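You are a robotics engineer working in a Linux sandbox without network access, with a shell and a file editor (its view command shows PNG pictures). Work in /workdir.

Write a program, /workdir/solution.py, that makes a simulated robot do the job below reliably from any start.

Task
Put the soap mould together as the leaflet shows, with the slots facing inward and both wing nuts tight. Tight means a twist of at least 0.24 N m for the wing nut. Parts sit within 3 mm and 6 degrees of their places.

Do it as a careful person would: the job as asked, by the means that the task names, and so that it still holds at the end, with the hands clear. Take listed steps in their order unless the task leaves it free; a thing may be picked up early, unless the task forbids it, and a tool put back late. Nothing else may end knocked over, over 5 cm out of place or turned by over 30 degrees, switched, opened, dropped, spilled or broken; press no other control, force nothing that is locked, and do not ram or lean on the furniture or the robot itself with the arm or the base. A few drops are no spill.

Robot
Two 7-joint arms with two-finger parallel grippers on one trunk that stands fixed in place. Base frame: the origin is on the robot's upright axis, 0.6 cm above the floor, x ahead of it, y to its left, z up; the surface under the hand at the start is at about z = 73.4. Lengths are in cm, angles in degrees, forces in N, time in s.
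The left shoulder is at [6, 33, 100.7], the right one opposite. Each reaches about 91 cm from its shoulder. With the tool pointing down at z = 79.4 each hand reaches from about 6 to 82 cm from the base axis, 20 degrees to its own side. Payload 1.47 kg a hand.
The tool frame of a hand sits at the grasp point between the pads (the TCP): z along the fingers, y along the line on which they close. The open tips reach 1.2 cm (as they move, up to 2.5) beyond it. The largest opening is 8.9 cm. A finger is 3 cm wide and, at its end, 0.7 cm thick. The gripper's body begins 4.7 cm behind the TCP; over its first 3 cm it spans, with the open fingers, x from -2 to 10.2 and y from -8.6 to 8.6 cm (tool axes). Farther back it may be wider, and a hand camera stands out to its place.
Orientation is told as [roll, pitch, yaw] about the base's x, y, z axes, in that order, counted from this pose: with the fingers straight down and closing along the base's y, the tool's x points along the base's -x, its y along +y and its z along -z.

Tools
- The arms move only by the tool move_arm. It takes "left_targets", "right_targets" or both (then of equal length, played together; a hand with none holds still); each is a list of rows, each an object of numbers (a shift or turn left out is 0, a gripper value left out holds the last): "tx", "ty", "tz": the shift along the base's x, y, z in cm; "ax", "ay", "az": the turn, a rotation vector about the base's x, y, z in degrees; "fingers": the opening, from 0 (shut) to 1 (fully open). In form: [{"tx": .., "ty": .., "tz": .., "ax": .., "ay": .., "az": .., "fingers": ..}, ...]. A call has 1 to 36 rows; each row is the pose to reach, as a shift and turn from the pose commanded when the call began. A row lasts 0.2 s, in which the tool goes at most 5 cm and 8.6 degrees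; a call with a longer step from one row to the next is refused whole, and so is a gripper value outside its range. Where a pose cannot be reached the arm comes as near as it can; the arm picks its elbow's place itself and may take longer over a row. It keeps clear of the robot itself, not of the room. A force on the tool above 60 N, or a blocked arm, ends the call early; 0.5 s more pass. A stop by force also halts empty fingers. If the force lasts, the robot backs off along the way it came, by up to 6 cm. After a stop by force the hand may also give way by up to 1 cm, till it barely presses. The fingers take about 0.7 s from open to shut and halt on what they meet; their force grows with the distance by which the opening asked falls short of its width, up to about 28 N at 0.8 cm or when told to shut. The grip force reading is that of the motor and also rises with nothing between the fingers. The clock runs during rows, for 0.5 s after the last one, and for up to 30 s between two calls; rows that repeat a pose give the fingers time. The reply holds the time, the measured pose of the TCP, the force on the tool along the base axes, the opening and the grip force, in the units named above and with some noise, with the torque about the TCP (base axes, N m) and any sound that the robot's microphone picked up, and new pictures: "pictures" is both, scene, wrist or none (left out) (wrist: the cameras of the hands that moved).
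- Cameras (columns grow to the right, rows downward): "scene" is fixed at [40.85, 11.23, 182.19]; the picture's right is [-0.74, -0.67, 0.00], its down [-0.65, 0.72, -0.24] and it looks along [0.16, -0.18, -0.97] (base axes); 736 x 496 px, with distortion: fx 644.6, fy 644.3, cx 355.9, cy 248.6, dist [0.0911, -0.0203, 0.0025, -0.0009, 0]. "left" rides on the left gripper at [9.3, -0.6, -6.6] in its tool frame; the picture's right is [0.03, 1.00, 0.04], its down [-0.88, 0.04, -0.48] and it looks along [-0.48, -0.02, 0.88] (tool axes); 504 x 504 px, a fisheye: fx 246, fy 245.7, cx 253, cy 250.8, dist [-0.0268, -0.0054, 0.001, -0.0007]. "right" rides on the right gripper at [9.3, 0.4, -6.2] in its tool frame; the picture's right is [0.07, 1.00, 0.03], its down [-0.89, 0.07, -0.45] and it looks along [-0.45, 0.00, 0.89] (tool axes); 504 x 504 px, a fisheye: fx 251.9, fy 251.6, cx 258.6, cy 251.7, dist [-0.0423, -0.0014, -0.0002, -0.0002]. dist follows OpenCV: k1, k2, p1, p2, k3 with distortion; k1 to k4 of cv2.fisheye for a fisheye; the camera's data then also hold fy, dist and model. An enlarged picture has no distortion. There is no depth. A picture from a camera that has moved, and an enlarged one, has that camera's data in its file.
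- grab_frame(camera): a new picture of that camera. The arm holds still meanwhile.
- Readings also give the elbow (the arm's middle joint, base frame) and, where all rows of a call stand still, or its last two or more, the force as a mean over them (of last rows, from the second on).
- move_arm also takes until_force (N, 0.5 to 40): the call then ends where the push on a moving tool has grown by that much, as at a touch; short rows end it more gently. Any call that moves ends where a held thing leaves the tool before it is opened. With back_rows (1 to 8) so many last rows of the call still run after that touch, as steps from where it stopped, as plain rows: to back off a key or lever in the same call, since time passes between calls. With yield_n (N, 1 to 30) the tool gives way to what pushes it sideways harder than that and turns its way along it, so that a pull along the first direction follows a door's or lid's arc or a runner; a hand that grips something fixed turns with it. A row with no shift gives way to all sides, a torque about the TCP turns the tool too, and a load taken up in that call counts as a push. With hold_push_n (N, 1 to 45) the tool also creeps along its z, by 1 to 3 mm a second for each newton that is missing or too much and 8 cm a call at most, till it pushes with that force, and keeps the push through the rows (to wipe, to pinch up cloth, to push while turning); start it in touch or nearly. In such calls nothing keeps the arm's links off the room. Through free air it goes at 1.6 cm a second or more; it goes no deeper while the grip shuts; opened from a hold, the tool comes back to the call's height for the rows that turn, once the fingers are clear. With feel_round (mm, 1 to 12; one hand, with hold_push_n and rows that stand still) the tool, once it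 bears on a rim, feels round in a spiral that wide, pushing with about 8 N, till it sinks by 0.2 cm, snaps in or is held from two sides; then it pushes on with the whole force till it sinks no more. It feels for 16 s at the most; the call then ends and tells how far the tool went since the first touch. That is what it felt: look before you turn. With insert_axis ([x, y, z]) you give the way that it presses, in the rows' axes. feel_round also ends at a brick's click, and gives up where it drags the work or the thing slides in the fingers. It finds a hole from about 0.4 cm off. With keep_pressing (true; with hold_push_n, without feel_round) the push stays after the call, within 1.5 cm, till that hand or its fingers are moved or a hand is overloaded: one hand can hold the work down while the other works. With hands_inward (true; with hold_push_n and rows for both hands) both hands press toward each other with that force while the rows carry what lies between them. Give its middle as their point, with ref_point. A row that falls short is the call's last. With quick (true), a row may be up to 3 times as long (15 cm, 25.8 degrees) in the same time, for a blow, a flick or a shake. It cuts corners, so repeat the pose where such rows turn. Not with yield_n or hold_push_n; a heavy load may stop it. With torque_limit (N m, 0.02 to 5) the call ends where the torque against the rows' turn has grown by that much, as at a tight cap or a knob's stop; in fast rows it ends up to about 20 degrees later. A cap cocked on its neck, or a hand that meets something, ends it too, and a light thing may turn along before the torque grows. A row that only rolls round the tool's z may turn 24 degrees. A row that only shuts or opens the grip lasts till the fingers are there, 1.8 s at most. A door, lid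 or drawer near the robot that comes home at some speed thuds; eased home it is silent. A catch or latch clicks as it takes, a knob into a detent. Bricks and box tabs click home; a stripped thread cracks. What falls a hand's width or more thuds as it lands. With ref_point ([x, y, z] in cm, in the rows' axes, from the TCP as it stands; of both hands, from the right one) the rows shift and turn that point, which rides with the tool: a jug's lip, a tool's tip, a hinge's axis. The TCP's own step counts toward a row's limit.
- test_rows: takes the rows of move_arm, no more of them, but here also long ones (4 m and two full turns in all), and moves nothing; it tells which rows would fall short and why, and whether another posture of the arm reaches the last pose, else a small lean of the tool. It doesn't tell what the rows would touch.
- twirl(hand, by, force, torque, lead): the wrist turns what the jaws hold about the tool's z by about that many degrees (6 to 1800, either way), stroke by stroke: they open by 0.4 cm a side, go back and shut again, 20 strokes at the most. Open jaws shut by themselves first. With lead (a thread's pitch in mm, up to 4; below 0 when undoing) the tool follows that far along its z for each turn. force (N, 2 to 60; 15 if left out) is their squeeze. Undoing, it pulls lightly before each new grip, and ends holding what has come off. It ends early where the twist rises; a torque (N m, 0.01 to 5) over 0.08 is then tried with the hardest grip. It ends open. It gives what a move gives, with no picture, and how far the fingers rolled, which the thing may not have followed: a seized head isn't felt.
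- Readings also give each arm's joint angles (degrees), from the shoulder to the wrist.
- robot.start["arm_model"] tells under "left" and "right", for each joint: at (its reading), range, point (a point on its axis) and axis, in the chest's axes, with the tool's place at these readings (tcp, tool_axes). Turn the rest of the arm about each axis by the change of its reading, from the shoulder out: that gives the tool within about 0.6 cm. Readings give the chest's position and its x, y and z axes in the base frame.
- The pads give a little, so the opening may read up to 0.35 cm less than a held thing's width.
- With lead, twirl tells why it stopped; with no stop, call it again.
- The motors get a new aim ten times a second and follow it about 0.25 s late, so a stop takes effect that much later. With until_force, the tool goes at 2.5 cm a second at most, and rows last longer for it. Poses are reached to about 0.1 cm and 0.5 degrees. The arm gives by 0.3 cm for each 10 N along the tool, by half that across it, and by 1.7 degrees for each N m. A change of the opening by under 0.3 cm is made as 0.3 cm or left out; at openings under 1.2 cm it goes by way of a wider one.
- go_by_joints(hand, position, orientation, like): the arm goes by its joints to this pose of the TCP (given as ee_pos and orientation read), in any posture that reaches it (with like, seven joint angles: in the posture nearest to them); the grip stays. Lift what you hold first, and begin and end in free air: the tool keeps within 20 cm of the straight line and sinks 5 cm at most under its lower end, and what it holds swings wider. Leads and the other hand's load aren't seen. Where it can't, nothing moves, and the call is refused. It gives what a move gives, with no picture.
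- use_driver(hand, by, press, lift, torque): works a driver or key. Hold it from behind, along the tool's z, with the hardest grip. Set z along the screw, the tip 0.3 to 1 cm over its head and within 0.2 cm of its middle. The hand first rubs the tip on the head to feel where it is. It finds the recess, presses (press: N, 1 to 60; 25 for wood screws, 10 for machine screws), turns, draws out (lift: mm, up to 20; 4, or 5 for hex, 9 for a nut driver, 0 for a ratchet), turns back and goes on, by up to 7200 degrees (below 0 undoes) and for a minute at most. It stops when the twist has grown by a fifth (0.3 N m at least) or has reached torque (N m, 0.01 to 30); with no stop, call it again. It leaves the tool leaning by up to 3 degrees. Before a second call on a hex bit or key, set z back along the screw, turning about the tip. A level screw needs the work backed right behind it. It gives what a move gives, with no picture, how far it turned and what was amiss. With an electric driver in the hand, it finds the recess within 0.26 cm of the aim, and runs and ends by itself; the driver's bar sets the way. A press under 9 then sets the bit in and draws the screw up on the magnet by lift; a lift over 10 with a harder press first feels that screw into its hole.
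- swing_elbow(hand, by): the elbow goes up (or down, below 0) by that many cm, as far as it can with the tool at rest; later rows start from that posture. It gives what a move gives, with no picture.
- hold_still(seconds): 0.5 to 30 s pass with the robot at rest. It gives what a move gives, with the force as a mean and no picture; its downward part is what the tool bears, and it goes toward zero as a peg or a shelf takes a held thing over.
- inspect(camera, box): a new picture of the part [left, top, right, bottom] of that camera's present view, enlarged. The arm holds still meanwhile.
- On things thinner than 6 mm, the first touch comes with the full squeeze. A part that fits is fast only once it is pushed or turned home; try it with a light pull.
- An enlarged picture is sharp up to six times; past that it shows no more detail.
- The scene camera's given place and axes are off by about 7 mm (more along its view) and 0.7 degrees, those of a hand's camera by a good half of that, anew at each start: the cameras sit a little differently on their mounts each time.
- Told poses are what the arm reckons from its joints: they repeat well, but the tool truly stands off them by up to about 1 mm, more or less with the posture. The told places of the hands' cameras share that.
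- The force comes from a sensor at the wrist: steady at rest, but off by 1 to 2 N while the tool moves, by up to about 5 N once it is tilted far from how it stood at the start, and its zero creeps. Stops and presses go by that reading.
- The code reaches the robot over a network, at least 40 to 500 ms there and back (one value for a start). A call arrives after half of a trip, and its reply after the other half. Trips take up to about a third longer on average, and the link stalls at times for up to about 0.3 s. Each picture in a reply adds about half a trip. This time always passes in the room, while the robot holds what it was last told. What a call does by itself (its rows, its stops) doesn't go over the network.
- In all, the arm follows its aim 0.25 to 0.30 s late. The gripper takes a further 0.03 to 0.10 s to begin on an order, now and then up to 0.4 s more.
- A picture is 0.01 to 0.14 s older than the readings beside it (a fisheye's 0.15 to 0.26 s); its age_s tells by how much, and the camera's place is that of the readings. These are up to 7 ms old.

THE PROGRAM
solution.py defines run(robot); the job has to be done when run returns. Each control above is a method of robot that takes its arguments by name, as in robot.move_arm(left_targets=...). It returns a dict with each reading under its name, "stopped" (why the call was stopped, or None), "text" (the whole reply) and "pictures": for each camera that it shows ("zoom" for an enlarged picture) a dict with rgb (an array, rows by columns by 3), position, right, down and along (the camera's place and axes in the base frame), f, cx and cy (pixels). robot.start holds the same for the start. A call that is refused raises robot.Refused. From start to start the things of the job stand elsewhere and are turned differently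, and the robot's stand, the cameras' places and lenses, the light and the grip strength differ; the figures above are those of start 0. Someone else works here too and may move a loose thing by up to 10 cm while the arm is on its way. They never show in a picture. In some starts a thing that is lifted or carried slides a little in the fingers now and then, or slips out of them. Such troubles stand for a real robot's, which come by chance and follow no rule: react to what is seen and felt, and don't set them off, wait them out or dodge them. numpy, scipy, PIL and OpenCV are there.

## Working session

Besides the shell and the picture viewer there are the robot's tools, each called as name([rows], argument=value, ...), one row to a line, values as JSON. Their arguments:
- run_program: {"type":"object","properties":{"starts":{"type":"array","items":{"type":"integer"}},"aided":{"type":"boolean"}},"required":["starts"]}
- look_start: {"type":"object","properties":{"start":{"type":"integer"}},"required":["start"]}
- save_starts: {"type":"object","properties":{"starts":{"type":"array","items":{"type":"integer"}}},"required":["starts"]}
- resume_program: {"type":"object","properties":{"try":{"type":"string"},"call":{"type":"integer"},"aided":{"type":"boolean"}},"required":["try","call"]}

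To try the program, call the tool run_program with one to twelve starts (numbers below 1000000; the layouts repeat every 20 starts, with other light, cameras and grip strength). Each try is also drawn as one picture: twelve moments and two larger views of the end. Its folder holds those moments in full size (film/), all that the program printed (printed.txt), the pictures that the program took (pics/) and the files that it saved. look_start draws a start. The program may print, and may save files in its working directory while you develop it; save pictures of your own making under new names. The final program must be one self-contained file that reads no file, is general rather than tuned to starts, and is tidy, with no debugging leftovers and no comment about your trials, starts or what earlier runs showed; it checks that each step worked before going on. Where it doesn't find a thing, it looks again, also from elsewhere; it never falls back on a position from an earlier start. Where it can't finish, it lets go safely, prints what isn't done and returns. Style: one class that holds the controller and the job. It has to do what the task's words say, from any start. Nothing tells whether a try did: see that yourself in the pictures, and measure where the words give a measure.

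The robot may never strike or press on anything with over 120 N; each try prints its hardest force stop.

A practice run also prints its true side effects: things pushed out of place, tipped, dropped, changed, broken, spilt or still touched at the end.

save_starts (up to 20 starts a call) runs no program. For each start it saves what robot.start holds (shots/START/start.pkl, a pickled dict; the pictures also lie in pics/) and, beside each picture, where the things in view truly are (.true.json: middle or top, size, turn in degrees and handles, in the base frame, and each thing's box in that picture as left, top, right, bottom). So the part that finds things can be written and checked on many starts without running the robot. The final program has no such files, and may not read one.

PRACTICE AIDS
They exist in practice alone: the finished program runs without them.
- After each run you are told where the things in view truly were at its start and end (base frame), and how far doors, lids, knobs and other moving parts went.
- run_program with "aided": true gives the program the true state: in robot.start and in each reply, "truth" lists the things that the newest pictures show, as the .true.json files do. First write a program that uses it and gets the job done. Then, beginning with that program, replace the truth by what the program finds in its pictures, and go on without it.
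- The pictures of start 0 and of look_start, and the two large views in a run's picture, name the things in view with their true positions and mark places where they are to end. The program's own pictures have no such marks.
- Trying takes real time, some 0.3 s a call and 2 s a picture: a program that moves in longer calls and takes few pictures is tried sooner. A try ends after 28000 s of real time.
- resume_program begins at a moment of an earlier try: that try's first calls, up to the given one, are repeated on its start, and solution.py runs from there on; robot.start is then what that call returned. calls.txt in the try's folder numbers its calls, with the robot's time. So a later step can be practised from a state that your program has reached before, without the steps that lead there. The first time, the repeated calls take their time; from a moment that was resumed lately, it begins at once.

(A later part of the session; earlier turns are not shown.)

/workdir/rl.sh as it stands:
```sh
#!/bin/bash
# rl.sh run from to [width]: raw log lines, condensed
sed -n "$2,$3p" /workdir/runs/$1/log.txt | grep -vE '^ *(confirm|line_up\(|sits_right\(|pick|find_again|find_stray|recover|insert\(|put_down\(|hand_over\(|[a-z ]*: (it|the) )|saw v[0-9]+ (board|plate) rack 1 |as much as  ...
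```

```bash
cd /workdir; mkdir -p old/src_033 && cp src/* old/src_033/; timeout 100 python3 sm.py 033 | cut -c1-420; n=$(grep -n -i "force" runs/033_start132/log.txt | head -1 | cut -d: -f1); echo $n; ./rl.sh 033_start132 $((n-12)) $((n+16)) 260
```

```text
033_start111 cal.77 B B E v59en.38 E D D D Y Y W put_ W put_ T0.43 T0.41 T0.43
033_start112 cal.72 B B E v60?.44 v60?.41 E D D <152> NSv88 fsFa hand D Y Y W put_ W put_ put_ <301> fsT put_ T0.44 T0.43 T0.63
033_start113 cal.77 B B E E D D D Y Y fetch fsT W put_ W fetch fsT put_ T0.42 T0.46 T0.63
033_start115 cal.71 B B E E D D D Y Y W put_ W put_ T0.40 T0.43 T0.44
033_start116 cal.80 B B E E D D D Y NSv100 <189:it is not where it was> fsT Y v121yo.44 W put_ W put_ put_ T0.43 T0.38 T0.64
033_start117 cal.73 B B v46bo.44 E v59en.42 E D D D Y Y W put_ put_ W put_ put_ T0.43 T0.00 T0.36 T0.44
033_start118 cal.75 B B E E D D <155> fsT hand D Y Y W put_ W pick=Fa put_ pick=Fa put_ T0.43 T0.42 T0.63
033_start119 cal.77 B B E E D D D Y Y W put_ W put_ T0.52 T0.39 T0.46
033_start131 cal.74 B B E v59en.41 E D D <152> fsT D Y Y <233> fsT hand W put_ W put_ T0.39 T0.46 T0.67
033_start132 !5:(right hand): the force on the tool passed its limit at 60 N (the read !7:stops so far: 1, the hardest at 60 N cal.74 B B wigg E E D D D Y Y W put_ W put_ put_ T0.36 T0.47 T0.66
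033_start133 cal.77 B B E v60?.43 v60?.44 E D D D Y Y fetch fsT W put_ W fetch fsT put_ T0.37 T0.42 T0.62
033_start135 cal.74 B B E E D D D Y Y hand W put_ W put_ T0.03 T0.39 T0.38 T0.39
5sed: invalid option -- '7'
Usage: sed [OPTION]... {script-only-if-no-other-script} [input-file]...

  -n, --quiet, --silent
                 suppress automatic printing of pattern space
      --debug
                 annotate program execution
  -e script, --expression=script
                 add the script to the commands to be executed
  -f script-file, --file=script-file
                 add the contents of script-file to the commands to be executed
  --follow-symlinks
                 follow symlinks when processing in place
  -i[SUFFIX], --in-place[=SUFFIX]
                 edit files in place (makes backup if SUFFIX supplied)
  -l N, --line-length=N
                 specify the desired line-wrap length for the 'l' command
  --posix
                 disable all GNU extensions.
  -E, -r, --regexp-extended
                 use extended regular expressions in the script
                 (for portability use POSIX -E).
  -s, --separate
                 consider files as separate rather than as a single,
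                 continuous long stream.
      --sandbox
                 operate in sandbox mode (disable e/r/w commands).
  -u, --unbuffered
                 load minimal amounts of data from the input files and flush
                 the output buffers more often
  -z, --null-data
                 separate lines by NUL characters
      --help     display this help and exit
      --version  output version information and exit

If no -e, --expression, -f, or --file option is given, then the first
non-option argument is taken as the sed script to interpret.  All
remaining arguments are names of input files; if no input files are
specified, then the standard input is read.

GNU sed home page: <https://www.gnu.org/software/sed/>.
General help using GNU software: <https://www.gnu.org/gethelp/>.
```

```bash
cd /workdir && head -22 runs/033_start132/log.txt | cut -c1-420; head -14 runs/033_start132/calls.txt | cut -c1-300; ls runs/033_start132 runs/033_start132/film | head -40
```

```text
 take_stock() t=0 call=0 cpu=0
   find_base() t=75 call=48 cpu=1
   find_base -> True base<[36.33 -4.82 73.23][-0.2  0.1 85.9]> 0.950
   feel_base() t=75 call=48 cpu=2
     ! 53 stopped in row 16 (right hand): the force on the tool passed its limit at 60 N (the readings are from after the stop); the commanded pose is now the measured one stops so far: 1, the hardest at 60 N | stopped in row 16 (right hand): the force on the tool passed its limit at 60 N (the readings are from after the stop); the commanded pose is now the measured one
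     play short <[36.32 -4.81 74.24][   0.     0.  -137.1]> at <[36.34 -4.73 78.15][   0.    -0.2 -137.1]> [-0.6  0.   1.7] [ 26.   10.2  16.5 140.3  -5.7  30.2   4.2]
     ! 54 None stops so far: 1, the hardest at 60 N
   feel_base -> None base<[36.33 -4.82 73.52][-0.2  0.1 85.9]>
   calibrate() t=100 call=54 cpu=2
     ! 55 None stops so far: 1, the hardest at 60 N
     ! 56 None stops so far: 1, the hardest at 60 N
     ! 57 None stops so far: 1, the hardest at 60 N
     adjust -> 0.661 
     ! 60 None stops so far: 1, the hardest at 60 N
     ! 61 None stops so far: 1, the hardest at 60 N
     ! 62 None stops so far: 1, the hardest at 60 N
     ! 63 None stops so far: 1, the hardest at 60 N
     adjust -> 0.707 
     ! 66 None stops so far: 1, the hardest at 60 N
     ! 67 None stops so far: 1, the hardest at 60 N
     ! 68 None stops so far: 1, the hardest at 60 N
     adjust -> 0.703 
1 1.9 s move_arm
2 5.9 s go_by_joints
3 7.4 s move_arm
4 11.6 s go_by_joints
5 14.3 s move_arm
6 15.9 s move_arm
7 17.3 s hold_still
8 17.6 s grab_frame
9 18.2 s inspect
10 21.9 s move_arm
11 23.3 s hold_still
12 24.6 s hold_still
13 24.9 s grab_frame
14 25.4 s inspect
runs/033_start132:
calls.txt
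dump.pkl
film
film.png
log.txt
pics
printed.txt
solution.py
state_110.pkl
state_139.pkl
state_168.pkl
state_199.pkl
state_226.pkl
state_253.pkl
state_281.pkl
state_308.pkl
state_350.pkl
state_378.pkl
state_422.pkl
state_483.pkl
state_647.pkl
state_657.pkl

runs/033_start132/film:
00_0s.png
01_36s.png
02_81s.png
03_134s.png
04_194s.png
05_314s.png
06_494s.png
07_684s.png
08_890s.png
09_1048s.png
10_1227s.png
11_1396s.png
```

View /workdir/runs/033_start132/film.png

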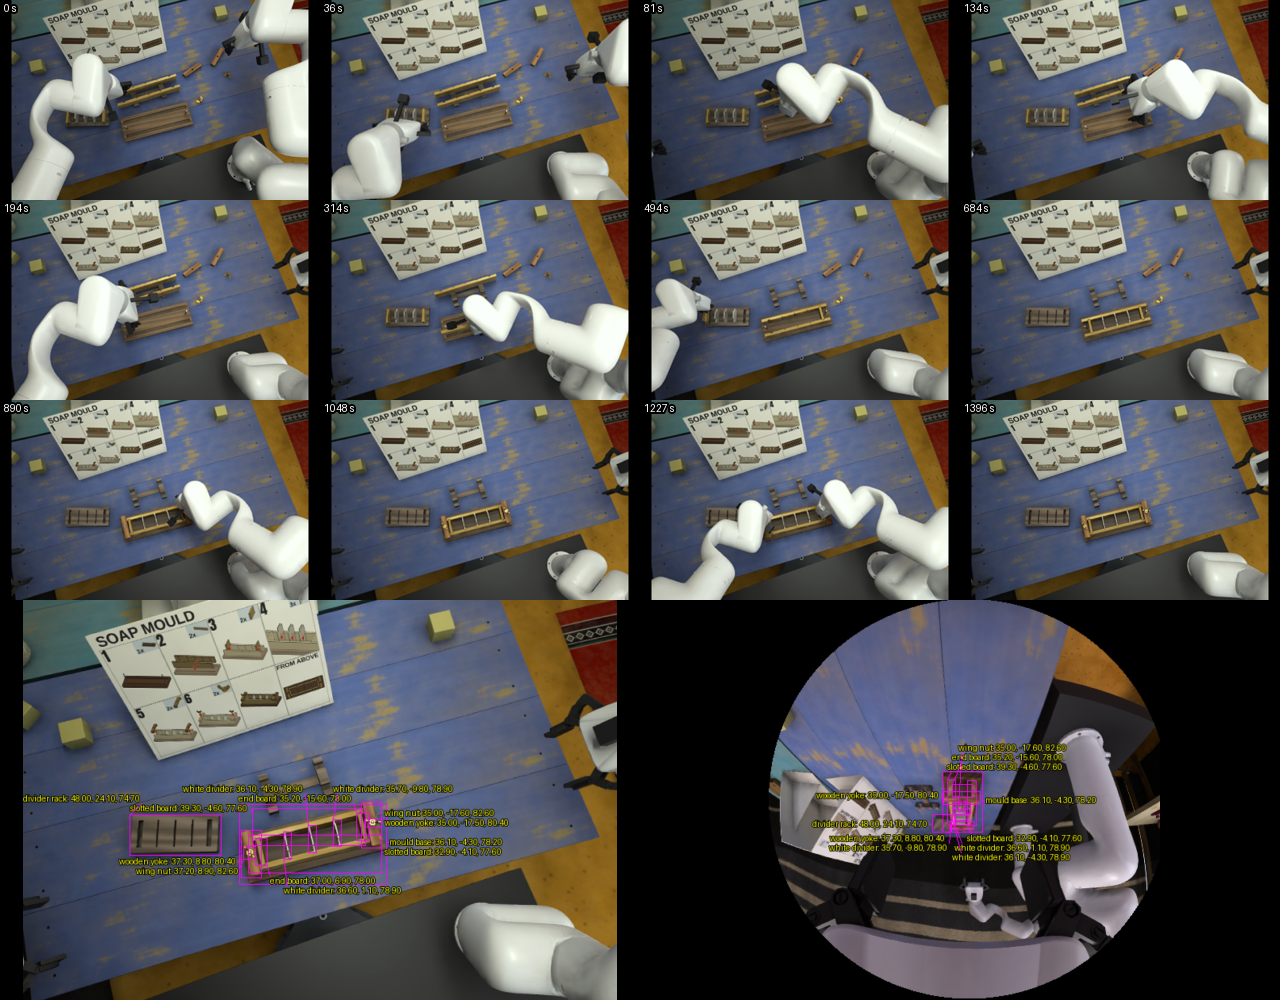

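```bash
cd /workdir && ls && wc -l src/* && cat build.sh && cat src/f_find.py
```

```text
__pycache__
bench.py
build.sh
collect.py
dev.py
e1.py
ed.py
hard.py
lg.sh
lib.py
mk.sh
mock.py
mock2.py
mont.py
mv.py
nat.py
old
pics
replay.py
rl.sh
runs
shm.py
shots
sm.py
solution.py
src
start0
sv.py
t1.py
t10.py
t11.py
t12.py
t13.py
t14.py
t15.py
t2.py
t3.py
t4.py
t5.py
t6.py
t7.py
t8.py
t9.py
tr.sh
v
x1.py
x2.py
x3.py
x4.py
   103 src/a_geom.py
   235 src/b_shapes.py
   406 src/c_view.py
   268 src/d_arm.py
   308 src/e_motion.py
   331 src/f_find.py
   654 src/g_work.py
     2 src/z_run.py
  2307 total
#!/bin/bash
# build.sh [extra files]: dev build;  build.sh final: the clean program
cd /workdir
if [ "$1" = final ]; then cat src/[a-z]_*.py > solution.py; else cat src/[a-z]_*.py dev.py "$@" > solution.py; fi
python3 -m py_compile solution.py && date
    # ------------------------------------------------------------ finding things

    def standing(self, kind, place=(0, 0, 0), scale=None):
        """A thing at a place, given at nominal size, over the point x = y = 0 of the table."""
        scale = scale or self.scale
        return make_thing(kind, pose(np.multiply(place, scale) + self.table * Z), scale)

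    def lying(self, kind, rotation, height=0.0):
        """A thing that rests, turned like this, on that point of the table or so high over it."""
        points = shape_of(kind).corners @ rotation.T
        thing = self.standing(kind, -np.r_[(points.min(0) + points.max(0))[:2] / 2, points[:, 2].min() - height])
        return make_thing(kind, thing.frame @ pose(rotation=rotation), self.scale)

    def score(self, views, things, spread, doubt, frame=None, rescale=False):
        """Fits things that move as one, and tells from 0 to 1 how well the views bear them out."""
        support = fit(views, [group(things, spread, frame)], self.obstacles(), doubt, rescale=rescale)
        return support * solidity(views, things, self.obstacles()) ** 3

    def sighting(self, views, things, *how):
        """Copies of the things, fitted to the views, with their score."""
        copies = [moved(thing, thing.frame) for thing in things]
        return Record(things=copies, score=self.score(views, copies, *how))

    def sightings(self, views, things, spot, half, sweep, count=4, rescale=False):
        """Likely places of things that stand together, best first; the last view that shows enough is searched."""
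        area, spread = self.square(spot, 0.5 * (half + things[0].shape.radius)), UNPLACED if rescale else RESTING
        wide = [view for view in views if shows(view.lens, project(view.lens, eye_of(view.stance), area)).all()]
        found = [self.sighting(views, displaced(things, step), spread, 0.3, None, rescale)
                 for step in search((views[:1] + wide)[-1], things, spot, half, sweep, count)]
        best, *others = best_first(found)
        return [self.hopped(views, best, spread)] + others

    def hopped(self, views, found, spread):
        """A sighting of a big thing, or a better one close by: its repeating edges can catch a fit beside its place."""
        while found.things[0].shape.radius > 8 and 0.05 < found.score < CERTAIN:
            axes = found.things[0].frame[:3, :3]
            best = best_of(self.sighting(views, displaced(found.things, pose(side * axes @ hop)), spread, 0.3)
                           for hop, side in product((1.1 * X, 2.3 * X, 1.1 * Y), both(1)))
            if best.score < found.score + 0.05:
                break
            found = best
        return found

    def has_room(self, things, overlap=0.25):
        """Whether things could be where they are: over the table and not inside anything else, unless on a stud."""
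        centre = middle(things[0])
        threaded = things[0].kind in ON_STUDS and norm(np.abs(inward(self.base, centre)[:2]) - (STUD_X, 0)) < 0.5
        others = self.obstacles(self.base) if threaded else self.obstacles()
        return (self.on_table(centre) > 0 and bottom(things) > self.table - overlap - 0.2
                and not any(clash(thing, other, overlap) for thing, other in product(things, others)))

    def chart_table(self):
        self.chart = chart_of([station.views[0] for station in self.survey], self.table)
        self.screens = [leaflet_on(self.chart, self.table), wall_beside(self.chart, self.table)]

    def find_base(self):
        """Adds the base as the survey shows it; tells whether it does."""
        found = []
        for station in sorted(self.survey, key=lambda each: norm(np.subtract(each.spot, (40, 0)))):
            for scale in (0.94, 1.0):
                base = self.standing("base", scale=scale)
                found += self.sightings(station.views[:1], [base], station.spot, 22, 180, 3, rescale=True)
            best = best_of(found)
            if best.score > CERTAIN:
                break
        if best.score > SURE:
            self.base, self.things = best.things[0], best.things
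        return best.score > SURE

    def feel_base(self):
        """Finds the height of the base's top with the fingertips."""
        top = outward(self.base, (0, 0, BASE_TOP))
        arm = self.nearest_first(top)[0]
        tool = pointing(top + tip_of(0) * Z, heading(top - arm.shoulder) + 180)
        if not self.go(arm, shifted(tool, 3.5 * Z), 0) or self.slide(arm, shifted(tool, -3.5 * Z), 0.22, until_force=4):
            raise RuntimeError("the base cannot be felt where it is seen")
        self.table = self.base.frame[2, 3] = self.tool(arm)[2, 3] - tip_of(0) - BASE_TOP
        self.slide(arm, shifted(arm.aim, HOVER * Z))

    def calibrate(self):
        """Corrects both cameras' mounts and the things' size by views all round the base."""
        views, points = [], corners([self.base])
        along = inward(self.base, points)[:, 0]
        halves = [np.vstack([points[side * along > 0], middle(self.base)]) for side in (-1, 1)]
        for arm, (height, roll, tilt) in product(sorted(self.arms, key=lambda arm: arm.parked), ROUND_THE_BASE):
            if self.go(arm, self.overlook(arm, middle(self.base), height, roll, tilt), FULL_OPENING):
                fresh = self.look(arm, *halves)
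                if self.register(fresh):
                    views += fresh
                    self.adjust(views)
        if self.adjust(views + [station.views[0] for station in self.survey]) < SURE + 0.1:
            raise RuntimeError("the views of the base do not agree")

    def register(self, views):
        """Shifts the camera of these views to where it would see the base as they show it; tells if they do."""
        with self.missing([self.base]):
            seen = best_of(self.sightings(each, [self.standing("base")], middle(self.base), 4, 180, 3, rescale=True)[0]
                           for each in (views, views[::-1]))
        eye, copy = eye_of(views[0].stance), seen.things[0]
        place = middle(self.base) + (eye[:3, 3] - middle(copy)) * self.base.scale / copy.scale
        views[0].stance.slack[:3] = carry(inverse(eye), place)
        return seen.score > SURE + 0.1

    def adjust(self, views):
        """Fits the base, the cameras' mounts and the arm's errors to the views, and tells how well they agree."""
        cameras = [(arm.mount, MOUNT_SPREAD) for arm in self.arms]
        cameras += [(stance.slack, STANCE_SPREAD) for stance in stances_of(views)]
        base = group([self.base], FELT, pose(outward(self.base, (0, 0, BASE_TOP))))
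        support = fit(views, [base], self.screens, 0.25, cameras, rescale=True)
        self.table, self.scale = self.base.frame[2, 3], self.base.scale
        self.base.rest = pose(self.table * Z)
        return support

    def find_all(self, ways, count):
        """Adds a thing, or a rack with its parts, that rests in any of these ways, till so many are known."""
        kind = ways[0][0][0].kind
        found = [each for station, (things, sweep) in product(self.survey, ways) if len(self.parts(kind)) < count
                 for each in self.sightings(station.views[:1 + (kind in RESTS)], things, station.spot, 18, sweep)]
        for each in best_first(found):
            if len(self.parts(kind)) < count and each.score > SURE and self.has_room(each.things):
                for rider in each.things[1:]:
                    rider.carrier, rider.home = each.things[0], inverse(each.things[0].frame) @ rider.frame
                self.things += each.things

    def find_parts(self):
        """Adds the racks with their parts, the yokes and the nuts as the survey shows them; tells if all are known."""
        for rack, slots in RACKS.items():
            self.find_all([([self.standing(rack)] + [self.standing(*slot) for slot in slots], 180)], 1)
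        for board in self.parts("board"):
            self.see_board([view for station in self.survey for view in station.views], board)
        for kind in ("yoke", "wing nut"):
            self.find_all([([self.lying(kind, rotation)], sweep) for rotation, sweep in RESTS[kind]], 2)
        return all(len(self.parts(kind)) == len(seats) for kind, seats in SEATS.items())

    def take_stock(self):
        """Finds everything on the table; what doesn't show at first is looked for again from other sides."""
        for arm in self.arms:
            self.unfold(arm)
        self.look_over_table(0, -20)
        if not self.find_base():
            self.look_over_table(60, 0)
            if not self.find_base():
                raise RuntimeError("the base is not in sight")
        self.feel_base()
        self.calibrate()
        self.chart_table()
        if not self.find_parts():
            self.look_over_table(120, 5)
            self.find_parts()

    def parts(self, kind):
        return [thing for thing in self.things if thing.kind == kind]

    def fitted(self, kind):
        return [part for part in self.parts(kind) if part.seat is not None]

    def family(self, carrier):
        """A rack or the base, with the parts that it carries."""
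        return [carrier] + [thing for thing in self.things if thing.carrier is carrier]

    def near(self, thing, point, radius):
        """The part of a thing's outline that lies within a radius of a point."""
        points = outward(thing, thing.shape.skin)
        return np.vstack([points[norm(points - point) < radius], point])

    def level(self, things):
        """Gives the first thing its tilt and height at rest and the others their homes, undoing a close look's bias."""
        first, centre = things[0], middle(things[0])
        righting = turn(swing(first.frame[:3, :3] @ first.rest[2, :3], Z))
        first.frame = pose((*centre[:2], middle(moved(first, first.rest))[2]), righting) @ pose(-centre) @ first.frame
        for rider in things[1:]:
            rider.frame = first.frame @ rider.home

    @contextmanager
    def missing(self, things):
        """For a while, things that are being looked for neither hide nor hinder anything."""
        known, self.things = self.things, without(self.things, *things)
        try:
            yield
        finally:
            self.things = known

    def adopt(self, things, found, least=SURE):
        """Moves things to the best of their sightings, if that is good enough."""
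        best = best_of(found)
        if best is None or best.score < least:
            return False
        for thing, copy in zip(things, best.things):
            thing.frame, thing.rest = (frame @ likeliest_way_up(copy, thing) for frame in (copy.frame, copy.rest))
        return True

    def resting(self, views, things, spot, half, height=0.0):
        """Sightings round a spot of things that rest together on the table, or of a part on a top so much higher."""
        first = things[0]
        if first.kind in RESTS:
            ways = [([self.lying(first.kind, rotation, height)], sweep) for rotation, sweep in RESTS[first.kind]]
        else:
            back = pose(rotation=turn(Z, -90)) @ pose((*-first.frame[:2, 3], 0))
            ways = [(displaced(things, back), 180)]
        return [each for models, sweep in ways for each in self.sightings(views, models, spot, half, sweep, 3)
                if each.score > 0.2 and self.has_room(each.things)]

    def distinct(self, guesses):
        """Those guesses at a part's pose that have room and differ from the ones before."""
        boxes = []
        for guess in guesses:
            box = outward(guess, guess.shape.box)
            if all(norm(box - other).max() > 1.2 for other in boxes) and self.has_room([guess], 0.7):
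                boxes.append(box)
                yield guess

    def propped(self, views, guesses):
        """Sightings of a part in any pose at all, from the next thirty guesses."""
        found = [self.sighting(views, [guess], PROPPED, 0.45) for guess in islice(guesses, 30)]
        for each in best_first(found)[:2]:
            found += [self.hopped(views, each, PROPPED)]
            found += [self.sighting(views, [plate], PROPPED, 0.45) for plate in look_alikes(each.things[0])]
        for each in found:
            each.things[0].rest = each.things[0].frame
        return [each for each in found if self.has_room(each.things, 0.5)]

    def recognise(self, views, things, half):
        """Moves things that rest together to where the views show them, about where they were; tells if they do."""
        self.level(things)
        with self.missing(things):
            found = [self.sighting(views, things, STEADY if things[1:] else RESTING, 0.4)]
            found[0].score += 0.03
            if found[0].score < CERTAIN:
                found += [self.hopped(views, found[0], RESTING)] + self.resting(views, things, middle(things[0]), half)
        return self.adopt(things, found)

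    def views_round(self, spot, count):
        """Pairs of a whole and an enlarged view of a spot, from so many sides."""
        arm, pairs = min(self.nearest_first(spot), key=lambda arm: arm.load is None), []
        for roll, tilt in VIEWPOINTS:
            tool = self.overlook(arm, spot, 26, roll, tilt)
            if len(pairs) < count and self.go(arm, tool, None if arm.load else FULL_OPENING):
                pairs.append(self.look(arm, None, self.square(spot, 16)))
        return pairs

    def berths(self, part):
        """Copies of a part in the racks' slots and on its seats."""
        frames = [rack.frame @ pose(np.multiply(place, self.scale)) for kind, slots in RACKS.items()
                  for rack in self.parts(kind) for _, place in slots if part.kind in dict(slots)]
        return [moved(part, frame) for frame in frames + [goal.frame for goal in self.seat_goals(part.kind)]]

    def find_stray(self, part, spot):
        """Moves a loose part to where views from round a spot show it, lying or propped up; tells if they do."""
        def vetted(found):
            for each in found:
                each.score *= (originality(views, sketches, each.things[0], self.obstacles())
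                               * 0.85 ** sum(norm(middle(each.things[0]) - place) < 0.3 for place in self.refuted))
            return best_first(found)[:8]

        pairs = self.views_round(spot, 3) if part.kind in RESTS else []
        if not pairs:
            return False
        wide, close = map(list, zip(*pairs))
        views = wide * (part.kind == "board") + close
        with self.missing([part]):
            for thing in [thing for thing in self.things if thing.carrier is None]:
                if norm(middle(thing) - spot) < thing.shape.radius + 12:
                    self.recognise(wide * (thing.kind not in RESTS) + close, self.family(thing), 6)
            sketches = [sketch(view, self.things) for view in views]
            berths = self.distinct(self.berths(part))
            found = vetted(self.resting(views, [part], spot, 15) + self.propped(views, berths))
            if not certain(found):
                tilted = [self.lying(part.kind, rotation) for rotation in tilts_of(part.kind)]
                guesses = self.distinct([each.things[0] for each in found if each.score > 0.25]
                                        + search_in_space(views[:len(pairs)], sketches, tilted, spot, 12)[:900])
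                found += vetted(self.resting(views, [part], spot, 12, BASE_TOP))
                for _ in range(10):
                    found += vetted(self.propped(views, guesses))
                    if certain(found):
                        break
        seen = self.adopt([part], found, LIKELY)
        if seen and np.abs(corners([part]) - corners([moved(part, part.rest)]))[:, 2].max() > 0.5:
            part.rest = part.frame
        return seen

    def find_again(self, thing):
        """Looks for a thing that is not where it was: round there, all over the table, and on the racks and base."""
        things = self.family(thing.carrier or thing)
        was = np.r_[middle(things[0])[:2], self.table]
        if self.find_stray(things[0], was):
            return
        spots = [np.array([x, y * side, self.table]) for x, y in SURVEY_SPOTS for side in (-1, 1)]
        for spot in sorted([was] + spots, key=lambda spot: norm(spot - was)):
            with self.missing(things):
                found = [each for pair in self.views_round(spot, 1) for each in self.resting(pair, things, spot, 20)]
            if self.adopt(things, found, LIKELY):
                return
        spots = [outward(other, (x, 0, 0)) for other in self.things if other.kind not in RESTS for x in both(8)]
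        if not any(self.find_stray(things[0], spot) for spot in sorted(spots, key=lambda spot: norm(spot - was))):
            raise RuntimeError(f"the {thing.kind} is not in sight")

    def see_board(self, views, board):
        """Finds how far an upright board is shifted lengthwise and on which side its slots are; tells if it shows."""
        guesses = [board.frame @ pose(0.6 * k * X, turn(Z, spin)) for k, spin in product(range(-3, 4), (0, 180))]
        with self.missing([board]):
            found = [self.sighting(views, [moved(board, frame)], RACKED, 0.2, frame) for frame in guesses]
        seen = self.adopt([board], found)
        face_slots(views, board, self.obstacles())
        if board.carrier:
            home = footprint(inverse(board.carrier.frame) @ board.frame)
            board.home = shifted(home, board.home[2, 3] * Z)
        return seen

    def seen_seated(self, views, part):
        """The best sighting of a part about where a seat or a rack holds it."""
        with self.missing([part]):
            return best_of(self.sighting(views, [part], SEATED, doubt) for doubt in (0.2, 0.08))

    def see_plate(self, views, plate):
        """Finds how a plate stands or leans in its rack; tells if it shows."""
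        with self.missing([plate]):
            upright = self.sighting(views, [plate], SLOTTED, 0.1)
        return self.adopt([plate], [upright] if upright.score > CERTAIN else [upright, self.seen_seated(views, plate)])

    def confirm(self, arm, part, point):
        """Looks at a resting part from close by and corrects its pose; tells whether it is there."""
        views, things = self.look(arm, None, self.near(part, point, 7)), self.family(part.carrier or part)
        if not self.recognise(views, things, 11):
            return False
        if part.kind == "board" and part.frame[2, 2] > 0.9:
            seen = self.see_board(views, part)
        else:
            seen = part.carrier is None or self.see_plate(views, part)
        if not seen:
            part.carrier = None
        return seen
```

```bash
cd /workdir && cat src/e_motion.py
```

```text
# ---------------------------------------------------------------- the job

TABLE_GUESS, SURVEY_HEIGHT, WATCH_HEIGHT = 73.4, 34.0, 28.0
HOVER, RETREAT, CARRY_HEIGHT = 4.0, 10.0, 12.0
GONE, SURE, LIKELY, CERTAIN = 0.26, 0.35, 0.42, 0.52

# How far things may be off, as shifts along and turns about three axes.
UNPLACED = (1, 1, 0.7, 1, 1, 3)
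RESTING = (1, 1, 0.08, 0.5, 0.5, 8)
STEADY = (0.3, 0.3, 0.05, 0.15, 0.15, 1)
SLOTTED = (0.08, 0.08, 0.03, 0.7, 0.7, 0.7)
RACKED = (0.5, 0.08, 0.03, 0.7, 0.3, 0.7)
PROPPED = (1, 1, 1, 12, 12, 12)
SEATED = (0.2, 0.2, 0.4, 3, 3, 5)
SPINNING = (0.05, 0.05, 0.1, 1, 1, 15)
FIXED = (0.001,) * 6
FELT = (1, 1, 0.005, 0.3, 0.3, 3)
GRIPPED = (0.5, 0.1, 0.5, 0.7, 8, 0.7)
PARKED_JOINTS = [-18, -33, 0, 129, 0, 84, 0]
SURVEY_SPOTS = ((42, 42), (72, 42), (72, 14), (42, 14))
ROUND_THE_BASE = ((32, -125, 12), (17, -45, -12), (30, 40, -25), (17, 125, 8), (17, 0, 5))
VIEWPOINTS = ((125, 12), (0, -5), (-125, 12), (-70, 5), (70, 5), (160, 25))

# A nut is turned by the flats of its wings, with the fingertips so high over its foot. Twists are in N m.
FORK_HEIGHT, FORK_OPENING, CLEAR_OF_WINGS, PITCH = 1.5, 1.0, 4.8, 0.1
SEATED_TWIST, FINAL_TWIST, HALF_TURN = 0.08, 0.38, 179.9

# A step that went wrong but can be tried again.
Mishap = InterruptedError


def best_of(sightings):
    return max(sightings, key=lambda each: each.score, default=None)


def best_first(sightings):
    return sorted(sightings, key=lambda each: -each.score)


def cheapest_first(options):
    return sorted((each for each in options if each.cost < np.inf), key=lambda each: each.cost)


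def certain(sightings):
    return any(each.score > CERTAIN for each in sightings)


def expect(condition, trouble):
    if not condition:
        raise Mishap(trouble)


class MouldJob:
    """Drives the two arms and builds the mould."""

    def __init__(self, robot):
        self.robot, self.reading = robot, robot.start
        self.left, self.right = self.arms = [self.describe_arm("left", 1), self.describe_arm("right", -1)]
        self.table, self.scale = TABLE_GUESS, 1.0
        self.things, self.screens, self.survey, self.refuted = [], [], [], []
        self.base, self.tight = None, 0

    # ------------------------------------------------------------ moving

    def describe_arm(self, name, side):
        arm = Record(name=name, side=side, mount=np.zeros(6), blue=np.zeros(2), load=None, parked=False, trust=3)
        picture = self.reading["pictures"][name]
        arm.shoulder = np.add(self.reading["chest position"], self.reading["arm_model"][name]["point"][0])
        arm.aim, arm.lens = self.tool(arm), make_lens(picture)
        arm.camera = inverse(arm.aim) @ camera_pose(picture)
        return arm

    def read(self, arm, name):
        return np.array(self.reading[f"{arm.name}_{name}"], float)

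    def other(self, arm):
        return self.right if arm is self.left else self.left

    def nearest_first(self, point):
        return sorted(self.arms, key=lambda arm: norm(arm.shoulder[:2] - point[:2]))

    def opening(self, arm):
        return float(self.read(arm, "opening"))

    def tool(self, arm):
        """The measured pose of an arm's TCP."""
        rotation = Rotation.from_euler("xyz", self.read(arm, "orientation"), degrees=True).as_matrix()
        return pose(self.read(arm, "ee_pos"), rotation @ DOWN)

    def note(self, reply):
        self.reading = {**self.reading, **reply}
        for arm in self.arms:
            if arm.load:
                arm.load.frame = self.tool(arm) @ arm.grip
        return reply

    def play(self, arm, tools, opening=None, **options):
        """Moves through the poses and tells whether the arm got to the last one.

        Rows count from the commanded pose, which is tracked in arm.aim and kept true by the readings.
        """
        arm.parked = False
        while tools:
            rows = rows_for(arm.aim, tools)
            if opening is not None:
                rows[0]["fingers"] = float(np.clip(opening / FULL_OPENING, 0, 1))
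            reply = self.note(self.robot.move_arm(**{f"{arm.name}_targets": rows}, **options))
            way, tools = tools[:len(rows)], tools[len(rows):]
            distance, degrees = gap(way[-1], self.tool(arm))
            arrived = not reply["stopped"] and distance < 0.8 and degrees < 3
            arm.aim, arm.trust = (way[-1], arm.trust) if arrived else (self.tool(arm), 1)
            self.check_grip(arm, way)
            if not arrived:
                return False
        if norm(self.read(arm, "force")) < 5:
            arm.trust = min(arm.trust + 1, 8)
            arm.aim = between(arm.aim, self.tool(arm), 1 / arm.trust)
        return True

    def check_grip(self, arm, way):
        """Notices a part that has twisted or slipped out; the arm stops about three rows of its way after that."""
        part = arm.load
        if part and self.opening(arm) < max(0.45 * arm.width, arm.width - 0.5):
            tool = self.settle(arm)
            arm.width = self.opening(arm)
            if arm.width < 0.13:
                row = np.argmin([gap(tool, each)[0] for each in way])
                arm.load, part.frame = None, way[max(0, row - 3)] @ arm.grip
            raise Mishap("it twisted in the fingers" if arm.load else "it slipped out of the fingers")

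    def slide(self, arm, end, step=2.0, opening=None, **options):
        """Moves along a straight line, and waits for the arm to settle."""
        return self.play(arm, line(arm.aim, end, step) + [end], opening, **options)

    def roll(self, arm, degrees, step=22.5, **options):
        """Turns the tool about its own z, clockwise as seen from the wrist."""
        turns = np.linspace(0, degrees, int(np.ceil(abs(degrees) / step)) + 1)[1:]
        return self.play(arm, [arm.aim @ pose(rotation=turn(Z, each)) for each in turns], **options)

    def settle(self, arm):
        """Waits till the arm stands still, and returns the pose of its TCP."""
        for _ in range(4):
            before = self.tool(arm)
            self.note(self.robot.hold_still(seconds=0.5))
            distance, degrees = gap(before, self.tool(arm))
            if distance < 0.03 and degrees < 0.16:
                break
        return self.tool(arm)

    def set_fingers(self, arm, opening):
        self.play(arm, [arm.aim], opening)
        return self.opening(arm)

    def obstacles(self, *left_out):
        return without(self.things + self.screens, *left_out)

    def body(self, arm):
        return limbs(arm.shoulder, self.tool(arm), self.opening(arm))

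    def movers(self, tool, opening, load):
        return gripper(tool, opening) + ([moved(load, tool @ load.frame)] if load else [])

    def blocked(self, arm, tool, opening, obstacles, margin, load=None):
        """Whether the arm at this pose, or a thing in its hand given in the tool's axes, would touch anything."""
        links, radius = posture(arm.shoulder, tool).links, LINK_RADIUS + 1
        if links[:, 2].min() < self.table + radius or any(reaches(other, links, radius) for other in obstacles):
            return True
        for mover, extra in zip(self.movers(tool, opening, load), (0, 0, 0.4, 0.8, 0)):
            if bottom([mover]) < self.table + min(margin, 0.3) + extra - 0.1:
                return True
            if any(touches(mover, other, margin + extra) for other in obstacles):
                return True
        return False

    def on_table(self, point):
        """How far inside the table's edge a point lies."""
        return cv2.pointPolygonTest(self.chart.edge, point[:2].tolist(), True)

    def exposure(self, tools):
        """How much of a way leads over the open mould or along the table's edge, where parts shouldn't be carried."""
        places = np.array([tool[:3, 3] for tool in tools])
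        over_mould = (np.abs(inward(self.base, places)[:, :2]) < (END_X + 1, GROOVE_Y + 1)).all(1)
        return over_mould.sum() + 2 * sum(self.on_table(place) < 6 for place in places)

    def route(self, arm, start, end, opening, obstacles, load=None):
        """Poses of a free way between two tool poses, or None: one list up and over all the parts, and one down."""
        bows = sorted((0, -8, -18, 8, 18), key=lambda bow: self.exposure(arc(start, end, 0, bow * X)) if load else 0)
        lowest = max(tool[2, 3] + max(0, self.table + CARRY_HEIGHT - bottom(self.movers(tool, opening, load)))
                     for tool in (start, end))
        for rise, bow, laps in product((0, 2, 5, 9, 14, 20), bows, (0, 1, -1)):
            level = lowest + rise
            first, last = (drawn_in(arm.shoulder, shifted(tool, (level - tool[2, 3]) * Z)) for tool in (start, end))
            over = [drawn_in(arm.shoulder, tool) for tool in arc(first, last, laps, bow * X)]
            stands = [posture(arm.shoulder, tool) for tool in [first] + over]
            rolls = np.array([stand.roll for stand in stands])
            if (np.abs(np.diff(rolls)).max() > 30 or np.abs(rolls).max() > max(ROLL_RANGE, abs(rolls[0]) + 1)
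                    or not all(22 < stand.stretch and 12 < stand.flex < 150 for stand in stands)):
                continue
            stretches = ((line(start, first, 1.5)[1:], -0.2), (over[2:-3], 1.8), (line(end, last, 1.5)[:-1], 0.4))
            probes = [(tool, margin) for tools, margin in stretches for tool in tools]
            order = np.argsort(np.arange(len(probes)) * 0.618 % 1)
            if not any(self.blocked(arm, probes[k][0], opening, obstacles, probes[k][1], load) for k in order):
                return line(start, first, 3.0) + over, line(last, end, 0.5)
        return None

    def held(self, arm):
        """What the arm holds, in the tool's axes."""
        return moved(arm.load, arm.grip) if arm.load else None

    def go(self, arm, end, opening=None):
        """Goes to a pose by a free way and tells whether it got there."""
        for each in self.arms:
            if self.read(each, "joint angles")[5] < 0:
                self.unfold(each)
        self.park(self.other(arm))
        return self.travel(arm, end, opening)

    def travel(self, arm, end, opening=None):
        obstacles = self.obstacles(arm.load) + self.body(self.other(arm))
        way = self.route(arm, arm.aim, end, max(self.opening(arm), opening or 0), obstacles, self.held(arm))
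        if way is None:
            return False
        over, down = way
        arrived = self.play(arm, over + over[-1:], opening)
        if "blocked" in (self.reading["stopped"] or ""):
            raise RuntimeError(f"the {arm.name} arm has met something on its way")
        self.raise_elbow(arm)
        return arrived and (gap(over[-1], end)[0] < 0.01 or self.play(arm, down, until_force=8))

    def raise_elbow(self, arm):
        if abs(self.read(arm, "joint angles")[2]) > 12:
            with suppress(self.robot.Refused):
                self.note(self.robot.swing_elbow(hand=arm.name, by=30))

    def parking(self, arm):
        """A tool pose out of the other arm's way, from which the camera watches the mould once that is found."""
        if self.base is None:
            spot = (34, 42 * arm.side, self.table + SURVEY_HEIGHT)
            return pointing(spot, heading(spot - arm.shoulder) + 180)
        for y in range(50, 30, -3):
            spot = (32, y * arm.side, self.table + WATCH_HEIGHT)
            ahead = unit((middle(self.base) - spot) * [1, 1, 0])
            tool = pointing(spot, heading(ahead), 35 * np.cross(ahead, Z))
            if not self.blocked(arm, tool, FULL_OPENING, self.screens, 2.5):
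                break
        return tool

    def park(self, arm):
        if not arm.parked:
            arm.parked = self.travel(arm, self.parking(arm), None if arm.load else FULL_OPENING)

    def unfold(self, arm):
        """Takes the arm aside with its elbow up and its wrist bent down, the posture that all planning counts on."""
        end = self.parking(arm)
        self.slide(arm, shifted(arm.aim, (end[2, 3] + 2 - arm.aim[2, 3]) * Z))
        for _ in range(2):
            try:
                self.note(self.robot.go_by_joints(hand=arm.name, position=end[:3, 3].tolist(), like=PARKED_JOINTS,
                                                  orientation=[0, 0, float(yaw_and_lean(end)[0])]))
                arm.aim, arm.trust, arm.parked = self.tool(arm), 1, self.base is None
                return
            except self.robot.Refused:
                self.park(arm)

    # ------------------------------------------------------------ looking

    def look(self, arm, *patches):
        """Views from where the arm stands: one enlarged on each set of points, or the whole picture for None."""
        tool = self.settle(arm)
        blinds = self.body(arm)[:3] + self.body(self.other(arm)) * (not self.other(arm).parked)
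        stance, views = make_stance(tool @ arm.camera, arm, blinds), []
        for points in patches:
            if points is None:
                picture = self.note(self.robot.grab_frame(camera=arm.name))["pictures"][arm.name]
            else:
                box = box_round(arm.lens, eye_of(stance), points)
                picture = self.note(self.robot.inspect(camera=arm.name, box=box))["pictures"]["zoom"]
            stance.told = camera_pose(picture)
            views.append(make_view(picture, stance))
        return views

    def overlook(self, arm, spot, height, roll, tilt=0.0):
        """A tool pose so high over the table, with the camera facing a spot; roll 0 has the camera outermost."""
        spot = np.r_[spot[:2], self.table]
        yaw = heading(spot - arm.shoulder) + 180 + roll
        ahead = turn(Z, yaw) @ X
        tool = pointing((0, 0, height), yaw, tilt * np.cross(ahead, Z))
        eye = carry(tool, arm.camera[:3, 3])
        setback = ahead * eye[2] * np.tan(np.radians(max(0, 10 + tilt)))
        return drawn_in(arm.shoulder, shifted(tool, spot - eye * [1, 1, 0] - setback))

    def square(self, spot, half):
        return np.array([(spot[0] + dx, spot[1] + dy, self.table) for dx, dy in product(both(half), repeat=2)])

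    def look_over_table(self, roll, tilt):
        """Adds views of the whole table to the survey, and notes the table's colour for each camera."""
        for arm in self.arms:
            for x, y in SURVEY_SPOTS:
                spot = (x, y * arm.side)
                if self.go(arm, self.overlook(arm, spot, SURVEY_HEIGHT - 2, roll * arm.side, tilt), FULL_OPENING):
                    self.survey.append(Record(spot=spot, arm=arm, views=self.look(arm, None, self.square(spot, 18))))
            maps = [from_above(station.views[0], np.arange(32, 72), np.arange(-50, 50), self.table)
                    for station in self.survey if station.arm is arm]
            if not maps:
                raise RuntimeError(f"the {arm.name} hand cannot look over the table")
            arm.blue[:] = np.percentile(np.vstack([blueness(tones[shown]) for tones, shown in maps]), 65, axis=0)
        self.chart_table()
```

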